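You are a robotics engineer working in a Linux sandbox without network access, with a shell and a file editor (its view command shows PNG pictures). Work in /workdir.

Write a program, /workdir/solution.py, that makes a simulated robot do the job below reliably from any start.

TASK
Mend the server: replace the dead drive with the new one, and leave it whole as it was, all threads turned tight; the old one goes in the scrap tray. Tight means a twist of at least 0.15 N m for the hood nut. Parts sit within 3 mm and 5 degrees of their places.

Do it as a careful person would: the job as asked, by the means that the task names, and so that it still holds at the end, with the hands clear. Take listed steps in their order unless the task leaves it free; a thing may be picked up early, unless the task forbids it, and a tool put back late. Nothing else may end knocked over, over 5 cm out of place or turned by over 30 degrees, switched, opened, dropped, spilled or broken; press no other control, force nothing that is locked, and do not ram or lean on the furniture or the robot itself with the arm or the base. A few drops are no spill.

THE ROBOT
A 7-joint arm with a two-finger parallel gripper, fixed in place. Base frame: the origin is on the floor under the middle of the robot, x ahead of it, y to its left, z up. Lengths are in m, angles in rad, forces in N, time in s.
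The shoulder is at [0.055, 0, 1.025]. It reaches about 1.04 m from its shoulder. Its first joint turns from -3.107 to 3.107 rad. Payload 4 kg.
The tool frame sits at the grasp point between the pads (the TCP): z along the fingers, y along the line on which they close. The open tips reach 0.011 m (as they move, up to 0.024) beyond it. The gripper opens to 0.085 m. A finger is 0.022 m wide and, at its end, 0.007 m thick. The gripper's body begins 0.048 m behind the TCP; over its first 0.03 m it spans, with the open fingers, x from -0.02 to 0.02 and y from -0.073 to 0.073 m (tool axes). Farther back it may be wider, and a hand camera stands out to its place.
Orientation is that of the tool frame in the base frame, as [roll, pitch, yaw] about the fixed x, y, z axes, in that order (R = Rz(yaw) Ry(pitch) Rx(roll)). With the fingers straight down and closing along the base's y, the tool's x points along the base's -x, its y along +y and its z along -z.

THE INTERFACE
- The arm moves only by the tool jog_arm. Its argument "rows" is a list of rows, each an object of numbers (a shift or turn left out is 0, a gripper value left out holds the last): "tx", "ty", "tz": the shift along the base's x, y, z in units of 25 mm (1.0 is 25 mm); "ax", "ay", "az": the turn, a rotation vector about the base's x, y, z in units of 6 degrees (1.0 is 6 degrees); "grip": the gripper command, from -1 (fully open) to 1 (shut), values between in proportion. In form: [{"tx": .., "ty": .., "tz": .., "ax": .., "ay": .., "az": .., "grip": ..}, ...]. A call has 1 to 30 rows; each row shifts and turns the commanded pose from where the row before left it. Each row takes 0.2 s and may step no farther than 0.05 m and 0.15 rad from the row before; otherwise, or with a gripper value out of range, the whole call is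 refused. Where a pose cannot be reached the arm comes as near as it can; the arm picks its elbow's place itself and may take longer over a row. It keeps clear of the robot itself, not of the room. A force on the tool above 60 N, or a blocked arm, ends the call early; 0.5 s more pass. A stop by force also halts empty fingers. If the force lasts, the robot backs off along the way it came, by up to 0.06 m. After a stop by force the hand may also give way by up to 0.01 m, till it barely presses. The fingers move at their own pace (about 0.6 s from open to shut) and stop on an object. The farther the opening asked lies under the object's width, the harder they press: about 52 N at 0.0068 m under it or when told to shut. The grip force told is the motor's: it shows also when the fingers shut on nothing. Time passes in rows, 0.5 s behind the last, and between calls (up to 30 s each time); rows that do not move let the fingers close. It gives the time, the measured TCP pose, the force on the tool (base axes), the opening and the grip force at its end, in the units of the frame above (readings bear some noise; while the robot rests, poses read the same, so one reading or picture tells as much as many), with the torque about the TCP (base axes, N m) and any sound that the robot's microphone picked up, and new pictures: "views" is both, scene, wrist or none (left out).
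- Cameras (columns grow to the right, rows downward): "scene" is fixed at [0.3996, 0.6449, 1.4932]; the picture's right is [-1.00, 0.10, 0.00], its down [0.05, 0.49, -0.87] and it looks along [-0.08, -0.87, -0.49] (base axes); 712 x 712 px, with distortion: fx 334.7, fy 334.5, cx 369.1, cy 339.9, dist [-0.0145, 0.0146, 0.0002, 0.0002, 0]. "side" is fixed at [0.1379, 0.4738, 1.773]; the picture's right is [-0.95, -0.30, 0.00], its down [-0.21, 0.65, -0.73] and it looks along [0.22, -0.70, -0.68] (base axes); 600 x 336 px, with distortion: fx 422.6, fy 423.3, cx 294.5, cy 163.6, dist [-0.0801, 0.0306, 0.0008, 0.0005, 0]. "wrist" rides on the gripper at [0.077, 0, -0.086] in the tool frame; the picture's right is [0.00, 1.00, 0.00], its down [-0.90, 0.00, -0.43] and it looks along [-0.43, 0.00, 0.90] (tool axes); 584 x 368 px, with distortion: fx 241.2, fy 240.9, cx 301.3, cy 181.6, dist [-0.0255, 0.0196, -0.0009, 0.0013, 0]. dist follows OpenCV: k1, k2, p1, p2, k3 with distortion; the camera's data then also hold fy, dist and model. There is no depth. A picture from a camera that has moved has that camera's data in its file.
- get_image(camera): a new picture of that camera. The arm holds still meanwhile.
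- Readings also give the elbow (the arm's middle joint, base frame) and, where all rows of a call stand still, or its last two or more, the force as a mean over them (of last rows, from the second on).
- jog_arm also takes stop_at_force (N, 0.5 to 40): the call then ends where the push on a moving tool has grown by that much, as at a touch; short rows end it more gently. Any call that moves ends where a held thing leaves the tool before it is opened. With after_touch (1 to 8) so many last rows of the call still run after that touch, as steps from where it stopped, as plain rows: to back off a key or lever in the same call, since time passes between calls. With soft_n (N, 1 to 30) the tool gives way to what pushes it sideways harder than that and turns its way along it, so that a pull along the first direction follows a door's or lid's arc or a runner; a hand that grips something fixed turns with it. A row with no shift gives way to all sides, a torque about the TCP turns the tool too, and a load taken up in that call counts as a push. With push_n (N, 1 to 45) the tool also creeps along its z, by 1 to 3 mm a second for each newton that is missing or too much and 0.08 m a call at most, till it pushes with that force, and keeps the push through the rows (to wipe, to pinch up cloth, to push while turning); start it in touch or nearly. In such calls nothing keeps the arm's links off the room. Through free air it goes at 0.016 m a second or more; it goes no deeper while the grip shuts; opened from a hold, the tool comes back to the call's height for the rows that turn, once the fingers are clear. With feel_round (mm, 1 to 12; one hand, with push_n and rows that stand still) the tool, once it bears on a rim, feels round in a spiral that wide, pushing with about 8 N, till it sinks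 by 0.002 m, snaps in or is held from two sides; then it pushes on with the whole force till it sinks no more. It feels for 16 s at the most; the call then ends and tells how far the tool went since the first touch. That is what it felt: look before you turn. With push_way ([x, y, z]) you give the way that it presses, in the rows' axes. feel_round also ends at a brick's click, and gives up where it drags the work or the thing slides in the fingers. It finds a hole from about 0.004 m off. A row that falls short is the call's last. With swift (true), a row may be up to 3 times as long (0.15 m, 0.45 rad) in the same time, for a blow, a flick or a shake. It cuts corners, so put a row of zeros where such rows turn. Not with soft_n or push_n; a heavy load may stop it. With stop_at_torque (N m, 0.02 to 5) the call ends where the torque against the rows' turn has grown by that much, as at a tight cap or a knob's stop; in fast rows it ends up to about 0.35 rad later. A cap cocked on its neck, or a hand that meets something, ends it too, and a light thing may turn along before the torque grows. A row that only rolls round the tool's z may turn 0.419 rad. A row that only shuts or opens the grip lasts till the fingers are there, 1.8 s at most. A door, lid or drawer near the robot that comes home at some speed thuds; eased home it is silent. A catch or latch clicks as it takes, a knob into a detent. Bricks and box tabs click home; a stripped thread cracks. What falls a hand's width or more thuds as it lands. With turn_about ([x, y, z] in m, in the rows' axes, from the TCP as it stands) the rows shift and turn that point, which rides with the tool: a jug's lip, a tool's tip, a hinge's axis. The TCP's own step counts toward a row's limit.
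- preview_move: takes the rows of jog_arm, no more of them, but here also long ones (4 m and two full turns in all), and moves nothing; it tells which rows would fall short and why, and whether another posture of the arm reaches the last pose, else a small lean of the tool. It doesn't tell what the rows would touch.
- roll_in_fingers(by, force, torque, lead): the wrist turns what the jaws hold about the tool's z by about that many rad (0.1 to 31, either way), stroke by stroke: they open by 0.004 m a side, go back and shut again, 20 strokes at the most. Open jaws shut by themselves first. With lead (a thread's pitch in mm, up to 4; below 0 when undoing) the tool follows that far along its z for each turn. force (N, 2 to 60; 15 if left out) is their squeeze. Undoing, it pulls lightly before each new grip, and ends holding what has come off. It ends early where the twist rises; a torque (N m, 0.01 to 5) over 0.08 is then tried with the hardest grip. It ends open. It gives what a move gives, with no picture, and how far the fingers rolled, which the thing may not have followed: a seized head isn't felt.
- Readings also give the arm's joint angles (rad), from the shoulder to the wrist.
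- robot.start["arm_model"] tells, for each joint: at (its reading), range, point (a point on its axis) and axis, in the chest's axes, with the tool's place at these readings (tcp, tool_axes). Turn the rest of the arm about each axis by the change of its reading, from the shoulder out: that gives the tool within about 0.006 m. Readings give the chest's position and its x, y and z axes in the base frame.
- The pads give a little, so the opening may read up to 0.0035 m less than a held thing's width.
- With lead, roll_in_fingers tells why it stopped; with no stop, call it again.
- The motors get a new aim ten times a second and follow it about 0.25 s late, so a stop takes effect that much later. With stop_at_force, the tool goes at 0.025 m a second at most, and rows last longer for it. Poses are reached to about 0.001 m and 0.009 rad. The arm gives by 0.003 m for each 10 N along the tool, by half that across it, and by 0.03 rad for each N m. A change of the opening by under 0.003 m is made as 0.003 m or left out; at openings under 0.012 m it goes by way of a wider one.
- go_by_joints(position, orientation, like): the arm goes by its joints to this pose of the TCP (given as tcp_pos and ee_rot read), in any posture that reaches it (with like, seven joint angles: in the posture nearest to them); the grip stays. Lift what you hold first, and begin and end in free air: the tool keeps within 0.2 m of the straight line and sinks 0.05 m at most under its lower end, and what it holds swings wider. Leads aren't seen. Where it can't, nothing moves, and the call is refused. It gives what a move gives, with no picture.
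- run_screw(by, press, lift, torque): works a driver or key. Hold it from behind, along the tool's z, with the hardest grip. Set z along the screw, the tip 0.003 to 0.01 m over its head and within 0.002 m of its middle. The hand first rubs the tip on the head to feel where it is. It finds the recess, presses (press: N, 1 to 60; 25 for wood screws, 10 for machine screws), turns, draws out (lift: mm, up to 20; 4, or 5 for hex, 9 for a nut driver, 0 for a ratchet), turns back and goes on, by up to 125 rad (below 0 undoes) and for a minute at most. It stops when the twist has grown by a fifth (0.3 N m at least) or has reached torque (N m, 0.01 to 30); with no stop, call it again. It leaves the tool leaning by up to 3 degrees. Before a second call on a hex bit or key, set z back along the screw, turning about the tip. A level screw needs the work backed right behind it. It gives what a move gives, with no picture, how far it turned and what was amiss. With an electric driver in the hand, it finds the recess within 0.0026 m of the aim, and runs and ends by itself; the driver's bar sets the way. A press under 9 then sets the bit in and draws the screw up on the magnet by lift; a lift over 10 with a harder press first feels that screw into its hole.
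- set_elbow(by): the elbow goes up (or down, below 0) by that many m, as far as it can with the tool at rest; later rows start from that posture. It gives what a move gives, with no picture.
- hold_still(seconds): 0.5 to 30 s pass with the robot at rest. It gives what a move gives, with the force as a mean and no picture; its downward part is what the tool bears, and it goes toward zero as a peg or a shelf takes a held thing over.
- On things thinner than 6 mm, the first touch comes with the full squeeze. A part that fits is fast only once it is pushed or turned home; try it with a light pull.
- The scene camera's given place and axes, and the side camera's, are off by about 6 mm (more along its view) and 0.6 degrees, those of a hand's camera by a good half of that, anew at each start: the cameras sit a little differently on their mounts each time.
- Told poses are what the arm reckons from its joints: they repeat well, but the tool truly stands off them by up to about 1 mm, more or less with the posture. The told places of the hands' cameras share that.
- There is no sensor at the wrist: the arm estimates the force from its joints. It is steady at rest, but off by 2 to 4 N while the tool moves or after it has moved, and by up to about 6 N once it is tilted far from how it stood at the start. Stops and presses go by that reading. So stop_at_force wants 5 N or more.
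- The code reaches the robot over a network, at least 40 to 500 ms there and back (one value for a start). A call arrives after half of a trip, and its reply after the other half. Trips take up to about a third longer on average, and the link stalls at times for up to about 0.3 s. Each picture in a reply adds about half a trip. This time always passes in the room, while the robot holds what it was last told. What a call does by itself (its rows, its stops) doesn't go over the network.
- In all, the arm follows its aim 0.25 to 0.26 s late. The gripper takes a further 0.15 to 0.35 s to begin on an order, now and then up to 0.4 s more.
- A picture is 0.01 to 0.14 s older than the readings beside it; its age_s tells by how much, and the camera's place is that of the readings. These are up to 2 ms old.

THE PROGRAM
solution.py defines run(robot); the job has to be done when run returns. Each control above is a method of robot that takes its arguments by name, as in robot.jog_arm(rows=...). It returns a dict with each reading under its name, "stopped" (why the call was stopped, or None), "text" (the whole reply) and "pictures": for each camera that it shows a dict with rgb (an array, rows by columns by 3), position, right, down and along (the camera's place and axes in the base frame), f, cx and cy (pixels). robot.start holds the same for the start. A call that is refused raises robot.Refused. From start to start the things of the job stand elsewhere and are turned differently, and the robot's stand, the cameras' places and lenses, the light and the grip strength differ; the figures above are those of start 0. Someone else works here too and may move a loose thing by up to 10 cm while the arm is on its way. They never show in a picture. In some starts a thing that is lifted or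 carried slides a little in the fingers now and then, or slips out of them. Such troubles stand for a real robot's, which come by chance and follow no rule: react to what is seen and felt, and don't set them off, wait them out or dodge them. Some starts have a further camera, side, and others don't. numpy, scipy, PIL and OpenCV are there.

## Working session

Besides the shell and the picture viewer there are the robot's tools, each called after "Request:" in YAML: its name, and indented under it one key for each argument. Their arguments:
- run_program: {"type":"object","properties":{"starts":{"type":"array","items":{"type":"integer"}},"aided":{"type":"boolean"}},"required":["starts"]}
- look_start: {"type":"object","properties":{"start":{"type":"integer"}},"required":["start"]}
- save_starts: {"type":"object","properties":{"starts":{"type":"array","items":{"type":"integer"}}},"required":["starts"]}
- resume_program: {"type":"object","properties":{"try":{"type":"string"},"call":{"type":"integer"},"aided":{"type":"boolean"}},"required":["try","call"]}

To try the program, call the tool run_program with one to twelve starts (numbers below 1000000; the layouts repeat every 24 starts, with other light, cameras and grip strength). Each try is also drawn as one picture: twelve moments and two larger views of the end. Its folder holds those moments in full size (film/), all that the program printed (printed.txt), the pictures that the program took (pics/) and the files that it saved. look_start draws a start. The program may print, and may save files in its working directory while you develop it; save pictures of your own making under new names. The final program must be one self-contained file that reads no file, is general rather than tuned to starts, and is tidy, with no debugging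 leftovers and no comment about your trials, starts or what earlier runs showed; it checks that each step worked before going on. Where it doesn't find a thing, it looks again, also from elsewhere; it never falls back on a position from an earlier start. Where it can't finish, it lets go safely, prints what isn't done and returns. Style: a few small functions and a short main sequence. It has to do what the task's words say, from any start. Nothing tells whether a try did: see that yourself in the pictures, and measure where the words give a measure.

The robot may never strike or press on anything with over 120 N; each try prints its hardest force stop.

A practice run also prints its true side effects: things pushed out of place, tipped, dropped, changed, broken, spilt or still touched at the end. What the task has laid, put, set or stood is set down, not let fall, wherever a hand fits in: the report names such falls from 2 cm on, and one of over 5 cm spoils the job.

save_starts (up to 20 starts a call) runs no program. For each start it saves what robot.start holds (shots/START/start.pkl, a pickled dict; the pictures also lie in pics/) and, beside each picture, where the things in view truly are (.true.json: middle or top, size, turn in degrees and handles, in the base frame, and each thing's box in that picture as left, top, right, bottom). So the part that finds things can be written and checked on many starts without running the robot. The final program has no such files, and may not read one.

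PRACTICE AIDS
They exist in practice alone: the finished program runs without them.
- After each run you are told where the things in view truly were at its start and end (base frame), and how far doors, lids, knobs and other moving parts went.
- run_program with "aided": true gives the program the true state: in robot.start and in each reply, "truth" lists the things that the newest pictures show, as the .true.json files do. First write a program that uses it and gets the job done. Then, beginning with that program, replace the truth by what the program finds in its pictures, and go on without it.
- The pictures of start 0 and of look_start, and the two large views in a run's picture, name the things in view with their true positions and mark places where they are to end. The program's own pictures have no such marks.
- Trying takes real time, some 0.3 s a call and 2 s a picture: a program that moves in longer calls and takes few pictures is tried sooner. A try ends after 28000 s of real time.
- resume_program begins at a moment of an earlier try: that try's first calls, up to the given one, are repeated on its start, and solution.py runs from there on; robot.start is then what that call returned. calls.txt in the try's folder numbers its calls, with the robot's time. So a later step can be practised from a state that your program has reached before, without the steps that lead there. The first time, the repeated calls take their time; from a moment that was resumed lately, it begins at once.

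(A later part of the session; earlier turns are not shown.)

```bash
cd /workdir && cat dev/parts.py dev/arm.py
```

```text
# ---------------------------------------------------------------- the parts
# Each part's frame lies in the middle of its foot. The server's x runs along the row of bays.

CASE_HEIGHT, HOOD_HEIGHT, POST_TOP = 0.083, 0.049, 0.129
HANDLE_LENGTH, HANDLE_WIDTH, HANDLE_HEIGHT = 0.044, 0.014, 0.018
HOOD_TOP = CASE_HEIGHT + HOOD_HEIGHT
STUDS = (-0.064, 0.064)
BAYS, BAY_FLOOR = (-0.036, -0.012, 0.012, 0.036), 0.012
NUT_RADIUS, NUT_HEIGHT, NUT_PITCH = 0.0107, 0.013, 0.8
DRIVE_THICKNESS, DRIVE_WIDTH, DRIVE_BODY, DRIVE_HEIGHT = 0.015, 0.072, 0.1, 0.115
TRAY_FLOOR, TRAY_HEIGHT = 0.004, 0.034

SERVER_SHAPE = box(0.08, 0.05, 0, HOOD_TOP)
HOOD_BOX, HOOD_WALL = box(0.08, 0.05, 0, HOOD_HEIGHT), 0.002
HANDLE_SHAPE = box(HANDLE_LENGTH / 2, HANDLE_WIDTH / 2, HOOD_HEIGHT, HOOD_HEIGHT + HANDLE_HEIGHT)
HOOD_SHAPE = np.vstack([HOOD_BOX, HANDLE_SHAPE])
DRIVE_SHAPE, DRIVE_NECK = box(0.008, 0.037, 0, DRIVE_HEIGHT), np.array([0, 0, 0.07])
TRAY_SHAPE = box(0.085, 0.075, 0, TRAY_HEIGHT)

# A nut is a knurled wheel on a narrower collar.
NUT_RIMS = [circle(NUT_RADIUS, z, count=48) for z in (0.0035, NUT_HEIGHT - 0.0004)]
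NUT_SHAPE = np.vstack(NUT_RIMS + [circle(0.0074, 0)])[:, :3]
NUT_ON_SIDE, NUT_FLIPPED = resting(NUT_SHAPE, (0, np.pi / 2, 0)), resting(NUT_SHAPE, (0, np.pi, 0))

# The flat faces of a drive: those of its coloured body and tab, and those of its bare disk and its labels.
DRIVE_BLOCK = box(0.0075, 0.036, 0, DRIVE_BODY)
DRIVE_COLOURED = np.vstack([sides(DRIVE_BLOCK), sides(box(0.006, 0.018, DRIVE_BODY, DRIVE_HEIGHT))[:5]])
DRIVE_PLAIN = np.vstack([sides(box(0.0075, 0.033, 0, 0.067))[[0, 1, 5]], sides(box(0.0075, 0.025, 0.0755, 0.092))[:2],
                         sides(box(0.0075, 0.027, 0.011, 0.062))[:2], sides(box(0.0041, 0.0155, 0, DRIVE_HEIGHT))[4:5]])


def server_edges(eye):
    return rectangle(0.08, 0.05, HOOD_TOP)


def hood_edges(eye):
    return rectangle(0.08, 0.05, HOOD_HEIGHT)


def hood_faces(eye):
    """The hood's faces that are turned most toward `eye`. Those seen at a slant only mirror the bench."""
    cosines = facing(sides(HOOD_BOX), eye)
    return sides(HOOD_BOX)[cosines >= min(0.35, cosines.max())]


def hood_outline(eye):
    return np.vstack(borders(hood_faces(eye), 0.004))


def case_edges(eye):
    """The labels on the drives' tabs, the two posts and the rim."""
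    return np.vstack([rectangle(0.0041, 0.0155, BAY_FLOOR + DRIVE_HEIGHT, x, 0.002) for x in BAYS]
                     + [circle(0.0057, POST_TOP, x, 24) for x in STUDS]
                     + [rectangle(0.0765, 0.0465, CASE_HEIGHT, step=0.005)])


def nut_outline(eye):
    return silhouette(NUT_SHAPE, eye, 0.0013)


def nut_edges(eye):
    """The wheel's upper rim, and what shows of the lower."""
    lower, upper = NUT_RIMS
    return np.vstack([upper, lower[lower[:, :2] @ eye[:2] > NUT_RADIUS ** 2]])


def drive_edges(eye):
    return np.vstack(borders(DRIVE_PLAIN[facing(DRIVE_PLAIN, eye) > 0.25], 0.002) + [silhouette(DRIVE_BLOCK, eye, 0.004)])


def paint_hood(view, pose):
    return view.covered(apply(pose, np.vstack(hood_faces(view.eye_in(pose))))) & view.clear


def paint_drive(view, pose):
    """The mask that a drive's colour makes in a picture."""
    mask, eye = np.zeros_like(view.clear), view.eye_in(pose)
    for faces, value in ((DRIVE_COLOURED, 1), (DRIVE_PLAIN, 0)):
        for pixels in view.project(apply(pose, faces))[facing(faces, eye) > 0]:
            cv2.fillConvexPoly(mask, np.int32(pixels * 16), value, shift=4)
    return mask & view.clear


# A place where the fingers, closing along the y of `site`, can take a piece of a part. They may lean by `lean` at most.
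# necks: how far up the site's z they take it when they come straight down that axis, and when they lean.
Hold = namedtuple("Hold", "site piece width necks lean")
QUARTERS = [frame(turn=(0, 0, turn)) for turn in ROUND[::3]]
NUT_HOLDS = [Hold(frame(turn=(0, 0, turn)), NUT_SHAPE, 2 * NUT_RADIUS, (0.0067, 0.0067), 4) for turn in ROUND]
DRIVE_HOLDS = [Hold(site, DRIVE_SHAPE, width, (0.083, 0.064), 4)
               for site, width in zip(QUARTERS, [DRIVE_WIDTH, DRIVE_THICKNESS] * 2)]
HOOD_HOLDS = [Hold(site, HANDLE_SHAPE, width, (0.056, 0.056), 1)
              for site, width in zip(QUARTERS, [HANDLE_WIDTH, HANDLE_LENGTH] * 2)]
HOOD_HOLDS += [Hold(frame((end, 0, 0), (np.pi, 0, 0)) @ site, HOOD_BOX, HOOD_WALL, (-0.01, -0.01), 0.9)
               for end in (-0.079, 0.079) for site in QUARTERS[1::2]]

# edges: those that show best when a part stands upright; outline: when it doesn't. room: its margin on the bench.
Part = namedtuple("Part", "name shape edges outline room holds", defaults=[None] * 4)
SERVER = Part("server", SERVER_SHAPE, server_edges, server_edges, 0.012)
CASE = Part("open case", SERVER_SHAPE, case_edges)
HOOD = Part("hood", HOOD_SHAPE, hood_edges, hood_outline, 0.03, HOOD_HOLDS)
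NUT = Part("nut", NUT_SHAPE, nut_edges, nut_outline, 0.035, NUT_HOLDS)
DEAD_DRIVE = Part("dead drive", DRIVE_SHAPE, drive_edges, drive_edges, 0.04, DRIVE_HOLDS)
NEW_DRIVE = DEAD_DRIVE._replace(name="new drive")
TRAY, HOLDER = Part("scrap tray", TRAY_SHAPE), Part("drive holder", box(0.045, 0.06, 0, 0.02))

# The boxes that the hand has to keep out of.
SOLIDS = {CASE.name: [box(0.08, 0.05, 0, CASE_HEIGHT), box(0.044, 0.036, 0, BAY_FLOOR + DRIVE_HEIGHT),
                      *(box(0.005, 0.005, 0, HOOD_TOP + 0.01) + (x, 0, 0) for x in STUDS)],
          HOOD.name: [HOOD_BOX, HANDLE_SHAPE],
          TRAY.name: walls(0.085, 0.075, TRAY_HEIGHT),
          HOLDER.name: [box(0.012, 0.04, 0, 0.02), *walls(0.045, 0.06, 0.008)],
          NEW_DRIVE.name: [DRIVE_SHAPE]}


def edges_at(part, pose):
    return part.edges if tilt_of(pose) < 0.12 else part.outline


def is_orange(view):
    return (view.tint[..., 0] < -0.3) & (view.tint[..., 1] > 0.3) & (view.smooth[..., 0] > 90)


def is_red(view):
    return (view.tint[..., 0] < -0.4) & (view.tint[..., 1] < 0.25) & (view.smooth[..., 0] > 50)


def is_blue(view):
    return (view.tint[..., 1] < -0.3) & (view.smooth[..., 2] > 50)


def is_green(view, bench_tint):
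    tint = view.tint - bench_tint
    return ndimage.binary_opening((tint[..., 0] > 0.05) & (tint[..., 1] > 0.075), np.ones((2, 2)))


def is_bench(view, bench_tint):
    return np.linalg.norm(cv2.blur(view.tint, (3, 3)) - bench_tint, axis=2) < 0.08


def is_metal(view, metal_tint):
    grey = np.linalg.norm(cv2.blur(view.tint, (3, 3)) - metal_tint, axis=2) < 0.07
    bright = view.grey > 0.45 * np.median(view.grey)
    return ndimage.binary_opening(ndimage.binary_fill_holes(grey & bright & (view.clear > 0)), np.ones((9, 9)))


def crop_to_bench(view, bench_tint):
    """Leave out of a picture what is seen against the floor."""
    for patch in blobs(is_bench(view, bench_tint), 1, 40)[:1]:
        view.clear &= cv2.fillConvexPoly(np.zeros_like(view.clear), cv2.convexHull(np.int32(patch)), 1)
    return view


def tint_round(view, pose, radii):
    """The commonest tint on rings round a pose."""
    tints = view.read(view.tint, apply(pose, np.vstack([circle(radius, 0, count=100)[:, :3] for radius in radii])))
    if not len(tints):
        return np.zeros(2)
    alike = np.linalg.norm(tints[:, None] - tints, axis=2) < 0.04
    return tints[alike[alike.sum(axis=1).argmax()]].mean(axis=0)


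def spot_hoods(view, z, z_spread=0.0):
    """Hoods with their foot near height z: a dark handle amid the right outline."""
    for patch in dark_patches(view, z + HOOD_HEIGHT, 0.04):
        handle, length, width = footprint(view, patch, z + HOOD_HEIGHT + 0.7 * HANDLE_HEIGHT)
        if 0.03 < length < 0.065 and 0.008 < width < 0.032:
            guess = level((*handle[:2, 3], z), yaw_of(handle))
            pose, share = fit_edges([view], hood_edges, guess, (0.01, 0.01, z_spread, 0, 0, 0.2))
            if apart(pose, guess) < 0.012:
                yield pose, share


def handle_contrast(views, hood):
    """How a hood's handle stands out from what shows at both its ends. A hidden one is given the benefit of doubt."""
    def colour(*places):
        points = apply(hood, [(x, 0, HOOD_HEIGHT + 0.7 * HANDLE_HEIGHT) for x in places])
        logs = np.log(np.median(np.vstack([view.read(view.smooth, points) for view in views]), axis=0) + 8)
        return 4 * logs - 3.4 * logs.mean()

    if hood[2, 2] < -0.5:
        return 0.1
    handle, left, right = colour(-0.012, 0, 0.012), colour(-0.032, -0.04), colour(0.032, 0.04)
    return np.linalg.norm([handle - left, handle - right], axis=1).min() - 0.4 * np.linalg.norm(left - right)


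def fit_drive(views, rough, overlap):
    drive, _ = fit_edges(views, drive_edges, rough, [0.003] * 3 + [0.05] * 3, (4, 3, 2, 2))
    upright = level(apply(drive, DRIVE_NECK) - DRIVE_NECK, yaw_of(drive))
    return upright if tilt_of(drive) < 0.1 else drive, overlap


def fit_fallen_hood(views, rough, overlap):
    """Fit a hood's box, which may be rolled against `rough`; then tell its top by the dark handle."""
    def rolled(pose, angle):
        return pose @ frame((0, 0, HOOD_HEIGHT / 2), (angle, 0, 0)) @ frame((0, 0, -HOOD_HEIGHT / 2))

    def fitted(guess):
        for reaches in ((16, 12, 8), (8, 5, 3, 2)):
            guess, share = fit_edges(views, hood_outline, guess, [0.01] * 3 + [0.15] * 3, reaches)
        return guess, share if overlap > 0.6 else 0

    hood, share = best(fitted(shifted(rolled(rough, angle), z=z))
                       for angle in np.linspace(-0.45, 0.45, 7) for z in (-0.015, 0, 0.015))
    return max(hood, rolled(hood, np.pi), key=lambda pose: handle_contrast(views, pose)), share


def spot_servers(view):
    """Hoods at any height that stand out from a coloured ground, as their likenesses on the leaflet don't."""
    for hood, share in chain(*(spot_hoods(view, z, 0.03) for z in np.arange(0.62, 0.95, 0.025))):
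        ground = tint_round(view, hood, (0.12, 0.15, 0.2))
        if share > 0.7 and np.linalg.norm(ground - tint_round(view, shifted(hood, z=HOOD_HEIGHT), (0.035,))) > 0.08:
            yield hood, share


def spot_cases(view, z):
    """Open cases that stand at height z, by the blue of the good drives."""
    for patch in blobs(is_blue(view), 60, 4)[:3]:
        bar = footprint(view, patch, z + BAY_FLOOR + DRIVE_BODY)[0]
        guesses = [level((*bar[:2, 3], z), yaw_of(bar) + turn) @ frame((x, 0, 0))
                   for turn in (0, np.pi / 2) for x in np.arange(-0.048, 0.05, 0.006)]
        rough, _ = best(fit_edges([view], case_edges, guess, (0.01, 0.01, 0, 0, 0, 0.2), reaches=(8, 5, 3, 2))
                        for guess in guesses)
        yield fit_edges([view], case_edges, rough, (0.005, 0.005, 0, 0, 0, 0.1), reaches=(3, 2, 2))


def spot_trays(view, z):
    for patch in blobs(is_orange(view), 400, 2)[:3]:
        rim, *size = footprint(view, patch, z + TRAY_HEIGHT)
        yield shifted(rim, z=-TRAY_HEIGHT), 1 - 8 * np.abs(size - np.ptp(TRAY_SHAPE[:, :2], axis=0)).sum()


def spot_colour(view, mask, z, gap):
    """Patches of a part's colour near height z, in pieces up to `gap` apart, with how much of the part each is."""
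    for patch in blobs(mask, 40, view.span(gap, z))[:5]:
        pose, length, _ = footprint(view, patch, z)
        if 0.04 < length < 0.3:
            yield pose, len(patch) / view.span(0.025, z) ** 2


def shows_hole(view, place):
    """Whether the middle is dark, as it is in a nut that lies flat at this place."""
    middle, around = (view.sample(view.grey, view.project(apply(place, points))) for points in
                      (lattice(box(0.002, 0.002, NUT_HEIGHT, NUT_HEIGHT), (5, 5, 1)), circle(0.006, NUT_HEIGHT)[:, :3]))
    return middle.min() < 0.8 * np.percentile(around, 25)


def spot_flat_nuts(view, z, where):
    """Nuts that lie flat at height z, at places that `where` allows."""
    def edges(eye):
        return np.vstack([nut_edges(eye), circle(0.0028, NUT_HEIGHT, count=12)])

    guesses = [frame((x, y, z)) for x, y, _ in rings(view, z + NUT_HEIGHT, NUT_RADIUS)]
    for guess in [guess for guess in guesses[:40] if where(guess)][:6]:
        nut, share = best(fit_edges([view], edges, shifted(guess, x, y), (0.002, 0.002, 0, 0, 0, 0), (3, 2, 2))
                          for x, y in product((0, -0.004, 0.004), repeat=2))
        yield nut, share if shows_hole(view, nut) else 0.6 * share


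def spot_fallen_nuts(view, z, where):
    """Nuts that lie on their side at height z, at places that `where` allows."""
    for patch in dark_patches(view, z, 0.04):
        middle, length, width = footprint(view, patch, z + NUT_RADIUS)
        place = frame((*middle[:2, 3], z))
        if 0.016 < length < 0.034 and width > 0.008 and where(place):
            nut, share = best(fit_edges([view], nut_outline, place @ frame(turn=(0, 0, turn)) @ NUT_ON_SIDE,
                                        (0.003, 0.003, 0, 0, 0, 0.3), (4, 3, 2, 2), place) for turn in ROUND)
            mask = view.covered(apply(nut, NUT_SHAPE))
            common = mask[patch[:, 1], patch[:, 0]].sum()
            share = (share + common / (mask.sum() + len(patch) - common)) / 2
            yield nut, 0.6 * share if shows_hole(view, place) else share


def spot_nuts(view, z, where):
    return chain(spot_flat_nuts(view, z, where), spot_fallen_nuts(view, z, where))


# ---------------------------------------------------------------- the arm

OPEN, PLAY = 0.085, 0.016
DOWN = frame(turn=(np.pi, 0, 0))


class Setback(Exception):
    """A step went wrong; it may be tried again."""


class OutOfReach(Setback):
    """The arm can't get there."""


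def hand(xyz, heading=0.0, lean=0.0):
    """A tool pose: fingers down, the camera toward `heading`, the fingers leaning that way by `lean`."""
    return level(xyz, heading) @ frame(turn=(0, -lean, 0)) @ DOWN


def hand_pieces(gap):
    """Points throughout each piece of the gripper, its camera and the wrist, in the tool frame."""
    fingers = [(piece[:, None] + piece).reshape(-1, 3) / 2 for piece in finger_pieces(gap)]
    camera = lattice(box(0.03, 0.045, -0.115, -0.07) + (0.07, 0, 0), (4, 7, 2))
    wrist = np.vstack([circle(0.049, z, count=24)[:, :3] for z in np.linspace(-0.34, -0.08, 18)])
    return fingers + [camera, wrist]


def backed(tool, by):
    return tool @ frame((0, 0, -by))


def step_between(a, b):
    """The shift and the turn, in the base's axes, from one pose to another."""
    return np.concatenate([b[:3, 3] - a[:3, 3], turn_of(b[:3, :3] @ a[:3, :3].T)])


def stepped(pose, step):
    return frame(pose[:3, 3] + step[:3], step[3:]) @ frame(turn=turn_of(pose))


def steps_along(poses):
    return [step_between(a, b) for a, b in zip(poses, poses[1:])]


def rows_of(steps):
    units = np.repeat([0.025, np.radians(6)], 3)
    return [dict(zip(("tx", "ty", "tz", "ax", "ay", "az"), (step / units).tolist())) for step in steps]


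class Arm:
    """Moves in whole poses, and keeps track of the pose that it aims at and of what the fingers hold."""

    def __init__(self, robot):
        self.robot, self.reading = robot, robot.start
        model = robot.start["arm_model"]
        joints = np.array(model["point"])
        self.shoulder = np.array([*joints[0, :2], joints[1, 2]]) + robot.start["chest position"]
        self.span = np.linalg.norm(np.diff(joints[[1, 3, 5]], axis=0), axis=1).sum() - 0.014
        self.wrist = np.linalg.norm(model["tcp"] - joints[5])
        self.eye = apply(np.linalg.inv(self.tool), robot.start["pictures"]["wrist"]["position"])
        self.aim, self.mount, self.sounds = self.tool, np.eye(4), ""
        self.part = self.load = self.width = None

    @property
    def tool(self):
        return frame(self.reading["tcp_pos"], Rotation.from_euler("xyz", self.reading["ee_rot"]).as_rotvec())

    @property
    def gap(self):
        return self.reading["finger_gap"]

    @property
    def pinching(self):
        return self.gap > 0.005 and self.reading["grip_force"] > 10

    def do(self, control, **arguments):
        try:
            self.reading = getattr(self.robot, control)(**arguments)
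        except self.robot.Refused as refusal:
            raise Setback(str(refusal))
        self.sounds += str(self.reading.get("heard", ""))
        if self.reading["stopped"] or control in ("roll_in_fingers", "set_elbow"):
            self.aim = self.tool
        if self.part and (self.gap < self.width - 0.005 or "left the tool" in self.reading["text"]):
            part, self.part = self.part, None
            self.do("hold_still", seconds=1.5)
            raise Setback(f"the {part.name} slipped out of the fingers")
        return self.reading["stopped"] or ""

    def look(self, past_load=True):
        held = [apply(self.load, self.part.shape)] if past_load and self.part else []
        picture = self.robot.get_image(camera="wrist")["pictures"]["wrist"]
        return View(picture, self.mount, self.tool, self.gap, held)

    def reaches(self, tool):
        return np.linalg.norm(backed(tool, self.wrist)[:3, 3] - self.shoulder) <= self.span

    def bearing(self, pose):
        x, y = pose[:2, 3] - self.shoulder[:2]
        return np.arctan2(y, x)

    def polar(self, tool, spin_near=0.0):
        """A tool pose as seen from the shoulder: bearing, radius, height, two tilts and the wrist's spin."""
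        bearing = self.bearing(tool)
        turned = level((0, 0, 0), -bearing) @ tool @ DOWN
        tilt = np.cross((0, 0, 1), turned[:3, 2]) / np.sinc(tilt_of(turned) / np.pi)
        spin = spin_near + wrap(yaw_of(frame(turn=-tilt) @ turned) - spin_near)
        return np.array([bearing, np.linalg.norm(tool[:2, 3] - self.shoulder[:2]), tool[2, 3], *tilt[:2], spin])

    def unpolar(self, values):
        bearing, radius, z, tilt_x, tilt_y, spin = values
        tilted = level((*self.shoulder[:2], z), bearing) @ frame((radius, 0, 0), (tilt_x, tilt_y, 0))
        return tilted @ frame(turn=(0, 0, spin)) @ DOWN

    def spin(self, tool):
        return abs(self.polar(tool)[5])

    def drawn_in(self, values, change=(0, -0.002, 0, 0, 0, 0)):
        """The pose of these polar values, changed bit by bit till the arm reaches it."""
        for count in range(100):
            tool = self.unpolar(values + count * np.array(change))
            if self.reaches(tool):
                return tool
        raise OutOfReach("a place is too far off")

    def leaned(self, tool):
        return self.drawn_in(self.polar(tool), (0, -0.0005, 0, 0, -0.01, 0))

    def jog(self, steps, **options):
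        """Run the steps, a row each. Gives why they were stopped, if they were."""
        for first in range(0, len(steps), 30):
            for step in steps[first:first + 30]:
                self.aim = stepped(self.aim, step)
            stopped = self.do("jog_arm", rows=rows_of(steps[first:first + 30]), **options)
            if stopped:
                return stopped
        miss = step_between(self.aim, self.tool)
        if np.linalg.norm(miss[:3]) < 0.002 and np.linalg.norm(miss[3:]) < 0.02:
            self.aim = stepped(self.aim, 0.25 * miss)
        return ""

    def move(self, target, pace=0.005, **options):
        start, step = self.aim, step_between(self.aim, target)
        count = int(max(np.linalg.norm(step[:3]) / pace, np.linalg.norm(step[3:]) / 0.06)) + 1
        stopped = self.jog([step / count] * count, **options)
        if stopped and "row's line" in self.reading["text"]:
            gone = step_between(start, self.tool)[:3] @ step[:3] / max(step[:3] @ step[:3], 1e-12)
            self.aim = stepped(start, gone * step)
        return stopped

    def glide(self, target, pace=0.005, force=12):
        """Go straight to the target, feeling for anything in the way."""
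        for _ in range(2):
            if not self.move(target, pace, stop_at_force=force):
                return
        raise Setback("something is in the way")

    def touch(self, depth, force=6, pace=0.002):
        """Go down by `depth` at most. Tells whether something was met."""
        return bool(self.move(shifted(self.aim, z=-depth), pace, stop_at_force=force))

    def path(self, corners):
        """Poses from the tool's own through corners that are given as polar values."""
        pace, poses = (0.016 if self.part else 0.028), [self.aim]
        for a, b in zip(corners, corners[1:]):
            change = np.abs(b - a)
            length = np.linalg.norm([change[0] * max(a[1], b[1]), change[1], change[2]])
            count = int(np.ceil(max(length, change[[0, 3, 4, 5]].sum() / 3.2) / pace))
            for share in np.arange(1, count + 1) / max(count, 1):
                poses.append(self.drawn_in(a + (b - a) * share ** 2 * (3 - 2 * share)))
        return poses

    def passable(self, poses):
        some = [poses[i] for i in np.unique(np.linspace(0, len(poses) - 1, 31).round().astype(int))]
        return len(some) < 2 or "every row" in self.robot.preview_move(rows=rows_of(steps_along(some)))["text"]

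    def travel(self, target, height):
        """Go up to `height`, round the shoulder, and down to the target; by a wider way if the robot's mast is near."""
        start, end = self.polar(self.aim, self.reading["joint angles"][6]), self.polar(target)
        floor = np.array([-np.inf, -np.inf, height, -np.inf, -np.inf, -np.inf])
        wide = np.array([end[0], 0.6, height + 0.11, 0, 0, end[5]])
        for by_way_of in ([], [wide]):
            poses = self.path([start, np.maximum(start, floor), *by_way_of, np.maximum(end, floor)])
            if self.passable(poses + self.path([np.maximum(end, floor), end])[1:]):
                break
        else:
            raise OutOfReach("the arm can't get to a place")
        stopped = self.jog(steps_along(poses))
        if stopped:
            raise (OutOfReach if "robot's body" in stopped else Setback)("the arm was stopped on its way")
        if end[2] < height:
            self.glide(target)

    def open(self, gap):
        self.part, gap = None, min(gap, OPEN)
        if abs(self.gap - gap) > 0.003:
            self.do("jog_arm", rows=[{"grip": 1 - 2 * gap / OPEN}])

    def grasp(self, part, pose, width, aside=0.0):
        """Shut the fingers on the part at `pose`. It is `width` wide there; its middle comes to lie `aside` of them."""
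        self.do("jog_arm", rows=[{"grip": 1.0}])
        self.do("hold_still", seconds=0.5)
        if abs(self.gap - width) > 0.004:
            self.open(max(width, self.gap) + PLAY)
            raise Setback(f"the fingers missed the {part.name}")
        self.part, self.load, self.width, self.sounds = part, np.linalg.inv(self.tool) @ pose, width, ""
        self.load[1, 3] = aside

    @property
    def held(self):
        """The held part's pose."""
        return self.tool @ self.load

    def placing(self, pose):
        """The tool pose that puts the held part at `pose`."""
        return pose @ np.linalg.inv(self.load)

    def depth(self, tool):
        """How far the hand, or what it holds, reaches below the TCP in this pose."""
        points = hand_pieces(0) + ([apply(self.load, self.part.shape)] if self.part else [])
        return tool[2, 3] - apply(tool, np.vstack(points))[:, 2].min()
```

```bash
cd /workdir && sed -n 1,400p dev/job.py
```

```text
# ---------------------------------------------------------------- finding things

HEADROOM = 0.16  # above the bench, over all that is worked on


class BenchMap:
    """Where the bench top is bare."""

    CELL = 0.005

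    def __init__(self, views, server, tint):
        x, y = np.mgrid[-1:1:self.CELL, -1:1:self.CELL]
        self.points, self.bare = np.dstack([x, y, np.full(x.shape, server[2, 3])]), np.zeros(x.shape, bool)
        for view in views:
            bare = ndimage.binary_erosion(ndimage.median_filter(is_bench(view, tint), 3), iterations=3, border_value=1)
            self.bare |= view.sample(view.clear & bare, view.project(self.points)) > 0
        self.mark(server, SERVER_SHAPE, margin=0.015)

    def mark(self, pose, shape, bare=False, margin=0.0):
        """Note the bench under a shape as taken, or as bare."""
        half = np.abs(shape[:, :2]).max(axis=0) + margin
        self.bare[(np.abs(apply(np.linalg.inv(pose), self.points)[..., :2]) < half).all(axis=2)] = bare
        self.distance = ndimage.distance_transform_edt(self.bare) - ndimage.distance_transform_edt(~self.bare)

    def room(self, places):
        """How far each place lies from the nearest thing or edge; below zero within one."""
        cells = (np.moveaxis(places[..., :2], -1, 0) + 1) / self.CELL
        return ndimage.map_coordinates(self.distance, cells, order=1, mode="nearest") * self.CELL

    def spots(self, pose, shape, margin):
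        """Poses on the bench, turned like `pose`, where a shape has room; the nearest first."""
        places = self.points[self.bare][::3]
        room = self.room(places[:, None] + apply(level((0, 0, 0), yaw_of(pose)), lattice(shape, (9, 9, 1)))).min(axis=1)
        cost = np.linalg.norm(places[:, :2] - pose[:2, 3], axis=1) + 10 * np.maximum(margin - room, 0)
        return (level(places[i], yaw_of(pose)) for i in np.argsort(cost) if room[i] > margin / 3)


def turned_like(pose, other):
    """The pose of a part that looks alike both ways round, taken the way nearer to `other`."""
    return pose if pose[:3, 0] @ other[:3, 0] > 0 else pose @ frame(turn=(0, 0, np.pi))


class Lookout:
    """The robot at the bench, with what it knows of the things there."""

    def __init__(self, robot):
        self.arm = Arm(robot)
        self.bench = 0.75
        self.tint = self.metal = self.map = self.server = None
        self.places = {}

    def go(self, target):
        depth = max(self.arm.depth(self.arm.tool), self.arm.depth(target))
        self.arm.travel(target, self.bench + HEADROOM + depth)

    def look_from(self, tool):
        self.go(self.arm.leaned(tool))
        if not self.arm.part:
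            self.arm.open(OPEN)
        return self.arm.look()

    def looks_from(self, tools):
        """Pictures from those of the poses that the arm can get to."""
        for tool in tools:
            with suppress(OutOfReach):
                yield self.look_from(tool)

    def overviews(self, bearings=None):
        """Pictures from high over the bench."""
        for bearing in self.arm.bearing(self.server) + np.array([0, 0.55, -0.55]) if bearings is None else bearings:
            stands = [(bearing, radius, self.bench + z, 0, -0.35, 0) for radius, z in ((0.48, 0.43), (0.58, 0.32))]
            yield from islice(self.looks_from(map(self.arm.unpolar, stands)), 1)

    def above(self, pose):
        """The tool pose that has the camera straight over a thing."""
        return hand((*pose[:2, 3], self.bench + 0.325), self.arm.bearing(pose), 0.35) @ frame(-self.arm.eye)

    def search(self, near):
        """Pictures of where a thing was, then of the whole bench, then of what the server hides from those."""
        yield from self.looks_from([] if near is None else [self.above(near)])
        yield from self.overviews()
        corners = [self.server @ frame((x, y, 0)) for x, y in ((-0.15, -0.1), (-0.13, 0.07), (0.13, 0.07), (0.15, -0.1))]
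        yield from self.looks_from(map(self.above, corners))

    def amid_bench(self, view, pose, radius):
        """Whether the bench shows round a thing, as it doesn't round the pictures on the leaflet."""
        around = np.vstack([circle(share * radius, self.bench)[:, :3] for share in (1, 1.3, 1.6)])
        bare = view.read(is_bench(view, self.tint), around + (*pose[:2, 3], 0))
        return bare.sum() > 0.27 * len(bare) and apart(pose, self.server) < 0.7

    def find(self, part, spot, size, least=0.7, measure=None):
        """Search for a part with `spot`, and prove each sighting from straight above, or with `measure`."""
        def seen(view):
            return sorted((fit for fit in spot(view) if self.amid_bench(view, fit[0], size)), key=lambda fit: -fit[1])

        def from_above(rough):
            return best(fit for fit in seen(self.look_from(self.above(rough))) if apart(fit[0], rough) < 0.6 * size)

        for view in self.search(self.places.get(part.name)):
            for rough in [rough for rough, share in seen(view)[:3] if share > 0.6 * least]:
                with suppress(OutOfReach):
                    pose, share = (measure or from_above)(rough)
                    if share > least:
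                        return pose
        raise Setback(f"the {part.name} is not to be seen")

    def note(self, part, pose):
        """Note where a part is. It keeps the way round that it was last known to have."""
        self.places[part.name] = turned_like(pose, self.places.get(part.name, self.server))
        return self.places[part.name]

    def find_server(self, z_spread=0.0):
        self.places[SERVER.name] = self.server
        hood = self.find(SERVER, lambda view: spot_hoods(view, self.bench + CASE_HEIGHT, z_spread), 0.13)
        self.server = self.note(SERVER, level((*hood[:2, 3], self.bench), yaw_of(hood)))
        self.places[HOOD.name] = shifted(self.server, z=CASE_HEIGHT)

    def find_case(self):
        self.places[CASE.name] = self.server
        self.server = self.note(CASE, self.find(CASE, lambda view: spot_cases(view, self.bench), 0.13, 0.6))

    def find_tray(self):
        return self.note(TRAY, self.find(TRAY, lambda view: spot_trays(view, self.bench), 0.13, 0.75))

    def colour(self, part, view):
        if part is HOOD:
            return is_metal(crop_to_bench(view, self.tint), self.metal)
        return is_red(view) if part is DEAD_DRIVE else is_green(view, self.tint)

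    def find_by_colour(self, part, paint, middle, fit, least):
        """Find a part by its colour, and how it stands or lies by several pictures. `fit` refines that pose."""
        def patches(view):
            return spot_colour(view, self.colour(part, view), self.bench + 0.06, 0 if part is HOOD else 0.035)

        def measure(rough):
            stands = [self.above(rough) @ frame((x, y, 0)) for x, y in ((0, 0), (0, -0.07), (-0.08, 0), (0, 0.07))]
            views = [self.look_from(stands[0]), *self.looks_from(stands[1:])]
            around = np.vstack([circle(0.11, z)[:, :3] for z in (0, HEADROOM)]) + (*rough[:2, 3], self.bench)
            masks = [self.colour(part, view) & view.clear & view.covered(around) for view in views]
            return fit(views, *match_masks(views, masks, paint, middle))

        return self.find(part, patches, 0.1, least, measure)

    def find_drive(self, drive):
        return self.note(drive, self.find_by_colour(drive, paint_drive, DRIVE_NECK, fit_drive, 0.5))

    def find_hood(self):
        def upright(view):
            return chain(spot_hoods(view, self.bench), spot_hoods(view, self.bench + CASE_HEIGHT))

        with suppress(Setback):
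            return self.note(HOOD, self.find(HOOD, upright, 0.13))
        return self.note(HOOD, self.find_by_colour(HOOD, paint_hood, HOOD_BOX.mean(axis=0), fit_fallen_hood, 0.55))

    def find_supplies(self):
        self.find_tray()
        self.places[HOLDER.name] = self.find_drive(NEW_DRIVE)

    def nut_on_hood(self):
        """A nut that lies loose on the hood of the shut server, if there is one."""
        def loose(pose):
            x, y, _ = np.abs(apply(np.linalg.inv(self.server), pose[:3, 3]))
            return x < 0.08 and y < 0.05 and np.hypot(x - STUDS[1], y) > 0.011

        nuts = spot_nuts(self.look_from(self.above(self.server)), self.bench + HOOD_TOP, loose)
        nut, share = best(fit for fit in nuts if loose(fit[0]))
        return nut if share > 0.7 else None

    def nut_on_bench(self, size):
        """A nut with bare bench `size` away from it, and not under the leaflet that stands behind the server."""
        def nuts(view):
            return spot_nuts(view, self.bench, lambda pose: self.amid_bench(view, pose, size)
                             and (np.linalg.inv(self.server) @ pose)[1, 3] < 0.13)

        return self.find(NUT, nuts, size)

    def find_nut(self):
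        """Find a loose nut. One that is still where it was put has kept its way up."""
        nut = self.nut_on_hood()
        for size in (0.022, 0.11):
            with suppress(Setback):
                nut = self.nut_on_bench(size) if nut is None else nut
        if nut is None:
            raise Setback("no loose nut is to be seen")
        last = self.places.get(NUT.name, nut)
        return nut @ NUT_FLIPPED if apart(nut, last) < 0.03 and nut[:3, 2] @ last[:3, 2] < -0.5 else nut

    def map_bench(self):
        self.map = BenchMap(list(self.overviews()), self.server, self.tint)

    def free_spot(self, near, shape, margin):
        for spot in self.map.spots(near, shape, margin):
            if 0.3 < apart(spot, frame(self.arm.shoulder)) < 0.64:
                return spot
        raise Setback("there is no room on the bench")

    def bearings(self):
        """Where to look first: toward the orange tray in the fixed cameras' pictures, then round the hand."""
        start = self.arm.bearing(self.arm.tool)
        for name, picture in self.arm.robot.start["pictures"].items():
            view = View(picture)
            for patch in blobs(is_orange(view), 100)[:2] if name != "wrist" else []:
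                place = frame(view.on_plane([patch.mean(axis=0)], self.bench)[0])
                if apart(place, frame(self.arm.shoulder)) < 1 and abs(self.arm.bearing(place) - start) < 1.8:
                    yield self.arm.bearing(place)
        yield from np.clip(start + np.array([0, -0.6, 0.6, -1.2, 1.2]), -2.8, 2.8)

    def survey(self):
        for glimpse in self.overviews(self.bearings()):
            hood, _ = best(spot_servers(glimpse))
            for view in [] if hood is None else self.overviews([self.arm.bearing(hood)]):
                hood, _ = best(spot_servers(view))
                if hood is not None:
                    square = level((0, 0, 0), self.arm.bearing(hood) - np.pi / 2)
                    self.server = turned_like(shifted(hood, z=-CASE_HEIGHT), square)
                    self.bench, self.tint = self.server[2, 3], tint_round(view, self.server, (0.15, 0.2, 0.25, 0.3))
                    self.metal = tint_round(view, shifted(hood, z=HOOD_HEIGHT), (0.035,))
                    self.places[HOOD.name] = hood
                    return
        raise Setback("the server is not to be seen")

    def calibrate(self):
        """Find how the hand's camera truly sits, from pictures of the hood all round."""
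        self.find_server(z_spread=0.01)
        stands = [(0, 0, 0.13, 0), (-0.01, 0, 0.06, 0), (-0.05, -0.02, 0.06, 1), (0, -0.02, 0.13, 1),
                  (0.05, -0.02, 0.06, 1), (0.01, 0, 0.06, 2), (0, 0, 0.13, 2)]
        views = [self.look_from(self.server @ hand((x, y, HOOD_TOP + z), quarter * np.pi / 2))
                 for x, y, z, quarter in stands]
        server, share = fit_edges(views, server_edges, self.server, (0.01, 0.01, 0, 0, 0, 0.05),
                                  (16, 12, 8, 5, 3, 2, 2, 2), mount_spread=[0.004] * 3 + [0.008] * 3)
        if share < 0.75:
            raise Setback("the pictures of the hood don't agree")
        self.server, self.arm.mount = server, views[0].mount


# ---------------------------------------------------------------- handling things


def grips_on(part):
    """The ways to hold a part: how far each is from the straight grip, the tool's pose on the part, and the width.

    The finger tips stay short of the faces that they point at, so that the part can lie on either.
    """
    for hold, lean in product(part.holds, np.arange(-20, 22) * np.pi / 21):
        if abs(lean) < hold.lean:
            tip = tip_reach(hold.width)
            grip = backed(hand((0, 0, hold.necks[int(lean != 0)]), 0, lean), tip - 0.0055)
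            ahead = np.sign(grip[:3, 2].round(2))
            tips, piece = apply(grip, box(0.011, 0, tip, tip)), apply(np.linalg.inv(hold.site), hold.piece)
            beyond = np.maximum((tips * ahead).max(axis=0) - (piece * ahead).max(axis=0) + 0.0015, 0)
            grip = hold.site @ shifted(grip, *-beyond * ahead)
            straight = lean == 0 and hold.width == part.holds[0].width
            yield 0 if straight else 3 + 2 * tilt_of(grip @ DOWN), grip, hold.width


class Handler(Lookout):
    """Takes parts up and puts them down."""

    def __init__(self, robot):
        super().__init__(robot)
        self.failed = []

    def awkwardness(self, tool, gap, part=None):
        """How ill a pose suits the hand; without bound out of reach, or where it would meet anything but `part`."""
        tilt, poses = tilt_of(tool @ DOWN), (tool, backed(tool, 0.06), shifted(tool, z=0.04))
        if tilt > 1.01 or self.arm.spin(tool) > 2.5 or not all(map(self.arm.reaches, poses)):
            return np.inf
        solids = [(box(2, 2, -1, 0), self.server)]
        for name, pose in {**self.places, CASE.name: self.server}.items():
            if part is None or name != part.name:
                solids += [(shape, pose) for shape in SOLIDS.get(name, [])]
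        cost = 0.1 * tilt + 0.05 * self.arm.spin(tool)
        for failed in self.failed:
            cost += 2 * np.exp(-np.sum((step_between(tool, failed) / np.repeat([0.03, 0.5], 3)) ** 2))
        for points in (apply(tool, piece) for piece in hand_pieces(gap)):
            depth = max(depth_in(shape, pose, points).max() for shape, pose in solids)
            room = self.map.room(points[points[:, 2] < self.bench + HOOD_TOP]).min(initial=1)
            cost += np.inf if depth > 0.001 else 20 * max(depth + 0.015, 0) + 5 * np.clip(0.02 - room, 0, 0.04)
        return cost

    def try_best(self, options, cost, act):
        """Act on the cheapest of the options that the arm can get to. Gives that option."""
        costs = [cost(option) for option in options]
        for i in [i for i in np.argsort(costs)[:20] if costs[i] < np.inf]:
            with suppress(OutOfReach):
                act(options[i])
                return options[i]
        raise Setback("the hand has no way there")

    def handier(self, place, *poses):
        """Of the two grips across a place on a part, the one that spins the wrist less at these poses of it."""
        grips = [hand(place, heading) for heading in (0, np.pi)]
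        return min(grips, key=lambda grip: max(self.arm.spin(pose @ grip) for pose in poses))

    def feel_bench(self):
        """Take the bench's height with the finger tips."""
        self.map_bench()
        spot = self.free_spot(self.server, box(0.04, 0.04, 0, 0), 0.035)
        self.arm.open(0.036)
        tools = [spot @ hand((0, 0, 0.025), heading) for heading in ROUND]
        self.try_best(tools, lambda tool: self.awkwardness(tool, 0.036), lambda tool: self.go(backed(tool, 0.025)))
        heights = []
        while len(heights) < 2 or abs(heights[-1] - heights[-2]) > 0.001:
            if len(heights) > 5 or not self.arm.touch(0.06, pace=0.001 if heights else 0.003):
                raise Setback("the bench was not felt")
            heights.append(self.arm.tool[2, 3] - tip_reach(self.arm.gap))
            self.arm.move(shifted(self.arm.tool, z=0.008))
        self.bench = self.server[2, 3] = heights[-1]

    def look_again(self, part, pose):
        """A part's pose by a new picture, and how well that shows it. A drive is only seen to be still there."""
        view = self.arm.look()
        if part.shape is DRIVE_SHAPE:
            painted = paint_drive(view, pose)
            return pose, (painted & self.colour(part, view)).sum() / max(painted.sum(), 1)
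        return fit_edges([view], edges_at(part, pose), pose, (0.004, 0.004, 0, 0, 0, 0.05), pivot=frame(pose[:3, 3]))

    def line_up(self, part, pose, grip, back):
        """Bring the hand to `back` short of its grip on a part, by what the camera shows. Gives the part's pose."""
        self.go(backed(pose @ grip, back))
        for _ in range(3):
            seen, share = self.look_again(part, pose)
            if share < 0.45:
                raise Setback(f"the {part.name} is no longer where it was seen")
            change, pose = apart(seen, pose), seen
            self.arm.move(backed(pose @ grip, back))
            if change < 0.0015:
                break
        return pose

    def take(self, part, pose, grip, width):
        """Line up before a part, put the fingers round it and grasp it."""
        self.failed.append(pose @ grip)
        self.arm.open(width + PLAY)
        pose = self.line_up(part, pose, grip, 0.06 if part.shape is DRIVE_SHAPE else 0.035)
        self.arm.glide(pose @ grip, 0.003, 8)
        self.arm.grasp(part, pose, width, np.linalg.inv(grip)[1, 3])
        self.failed.clear()

    def locate(self, part):
        return self.find_nut() if part is NUT else self.find_hood() if part is HOOD else self.find_drive(part)

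    def fetch(self, part, pose):
        """Take a part by the straight grip. One that lies or stands awkwardly is first set up elsewhere."""
        def cost(way):
            detour, grip, width = way
            return detour + self.awkwardness(pose @ grip, min(width + PLAY, OPEN), part)

        for _ in range(5):
            detour, _, _ = self.try_best(list(grips_on(part)), cost, lambda way: self.take(part, pose, *way[1:]))
            if not detour:
                return
            self.lift(HEADROOM)
            self.park(pose)
            pose = self.locate(part)
        raise Setback(f"the {part.name} can't be set upright")

    def lift(self, to, force=15):
        """Lift the hand straight up, till it and its load are this high over the bench."""
        by = self.bench + to + self.arm.depth(self.arm.tool) - self.arm.tool[2, 3]
        self.arm.glide(self.arm.drawn_in(self.arm.polar(shifted(self.arm.aim, z=max(by, 0)))), 0.004, force)

    def check_load(self):
        """See how the held part lies now: it may have slid along the fingers, or swung between them."""
        arm = self.arm
        if arm.part is not NUT:
            view, spread = arm.look(past_load=False), (0.003, 0.001, 0.003, 0.01, 0.04, 0.01)
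            guesses = [arm.tool @ frame((0, 0, slide), (0, swing, 0)) @ arm.load
                       for slide in (0, -0.003, 0.003, 0.006, 0.009) for swing in np.linspace(-0.16, 0.16, 9)]
            edges = edges_at(arm.part, arm.held)
            pose, share = best(fit_edges([view], edges, guess, spread, (5, 3, 2, 2), arm.tool) for guess in guesses)
            if share > 0.8:
                arm.load = np.linalg.inv(arm.tool) @ pose

    def lower(self, pose, over):
        """Lower the held part from `over` a pose till it bears on something. Gives how high it stopped."""
        self.arm.move(self.arm.placing(shifted(pose, z=over)))
        for _ in range(2):
            self.arm.touch(over + 0.012)
            over = self.arm.held[2, 3] - pose[2, 3]
            if over < 0.002:
                break
        if over < -0.009:
            raise Setback(f"nothing was felt under the {self.arm.part.name}")
        return over

    def seat(self, pose, over, slack):
        """Put the held part home; where it lands on an edge, try a little to each side."""
        self.go(self.arm.placing(shifted(pose, z=over)))
        self.check_load()
        around = [(radius * np.cos(turn), radius * np.sin(turn), 0) for radius in (0.0012, 0.0024) for turn in ROUND[::2]]
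        for count, offset in enumerate([(0, 0, 0)] * 2 + around):
            if self.lower(pose @ frame(offset), over) < slack:
                return
            self.arm.move(shifted(self.arm.aim, z=0.006))
            if count % 4 == 0:
                self.check_load()
            over = self.arm.held[2, 3] - pose[2, 3]
```

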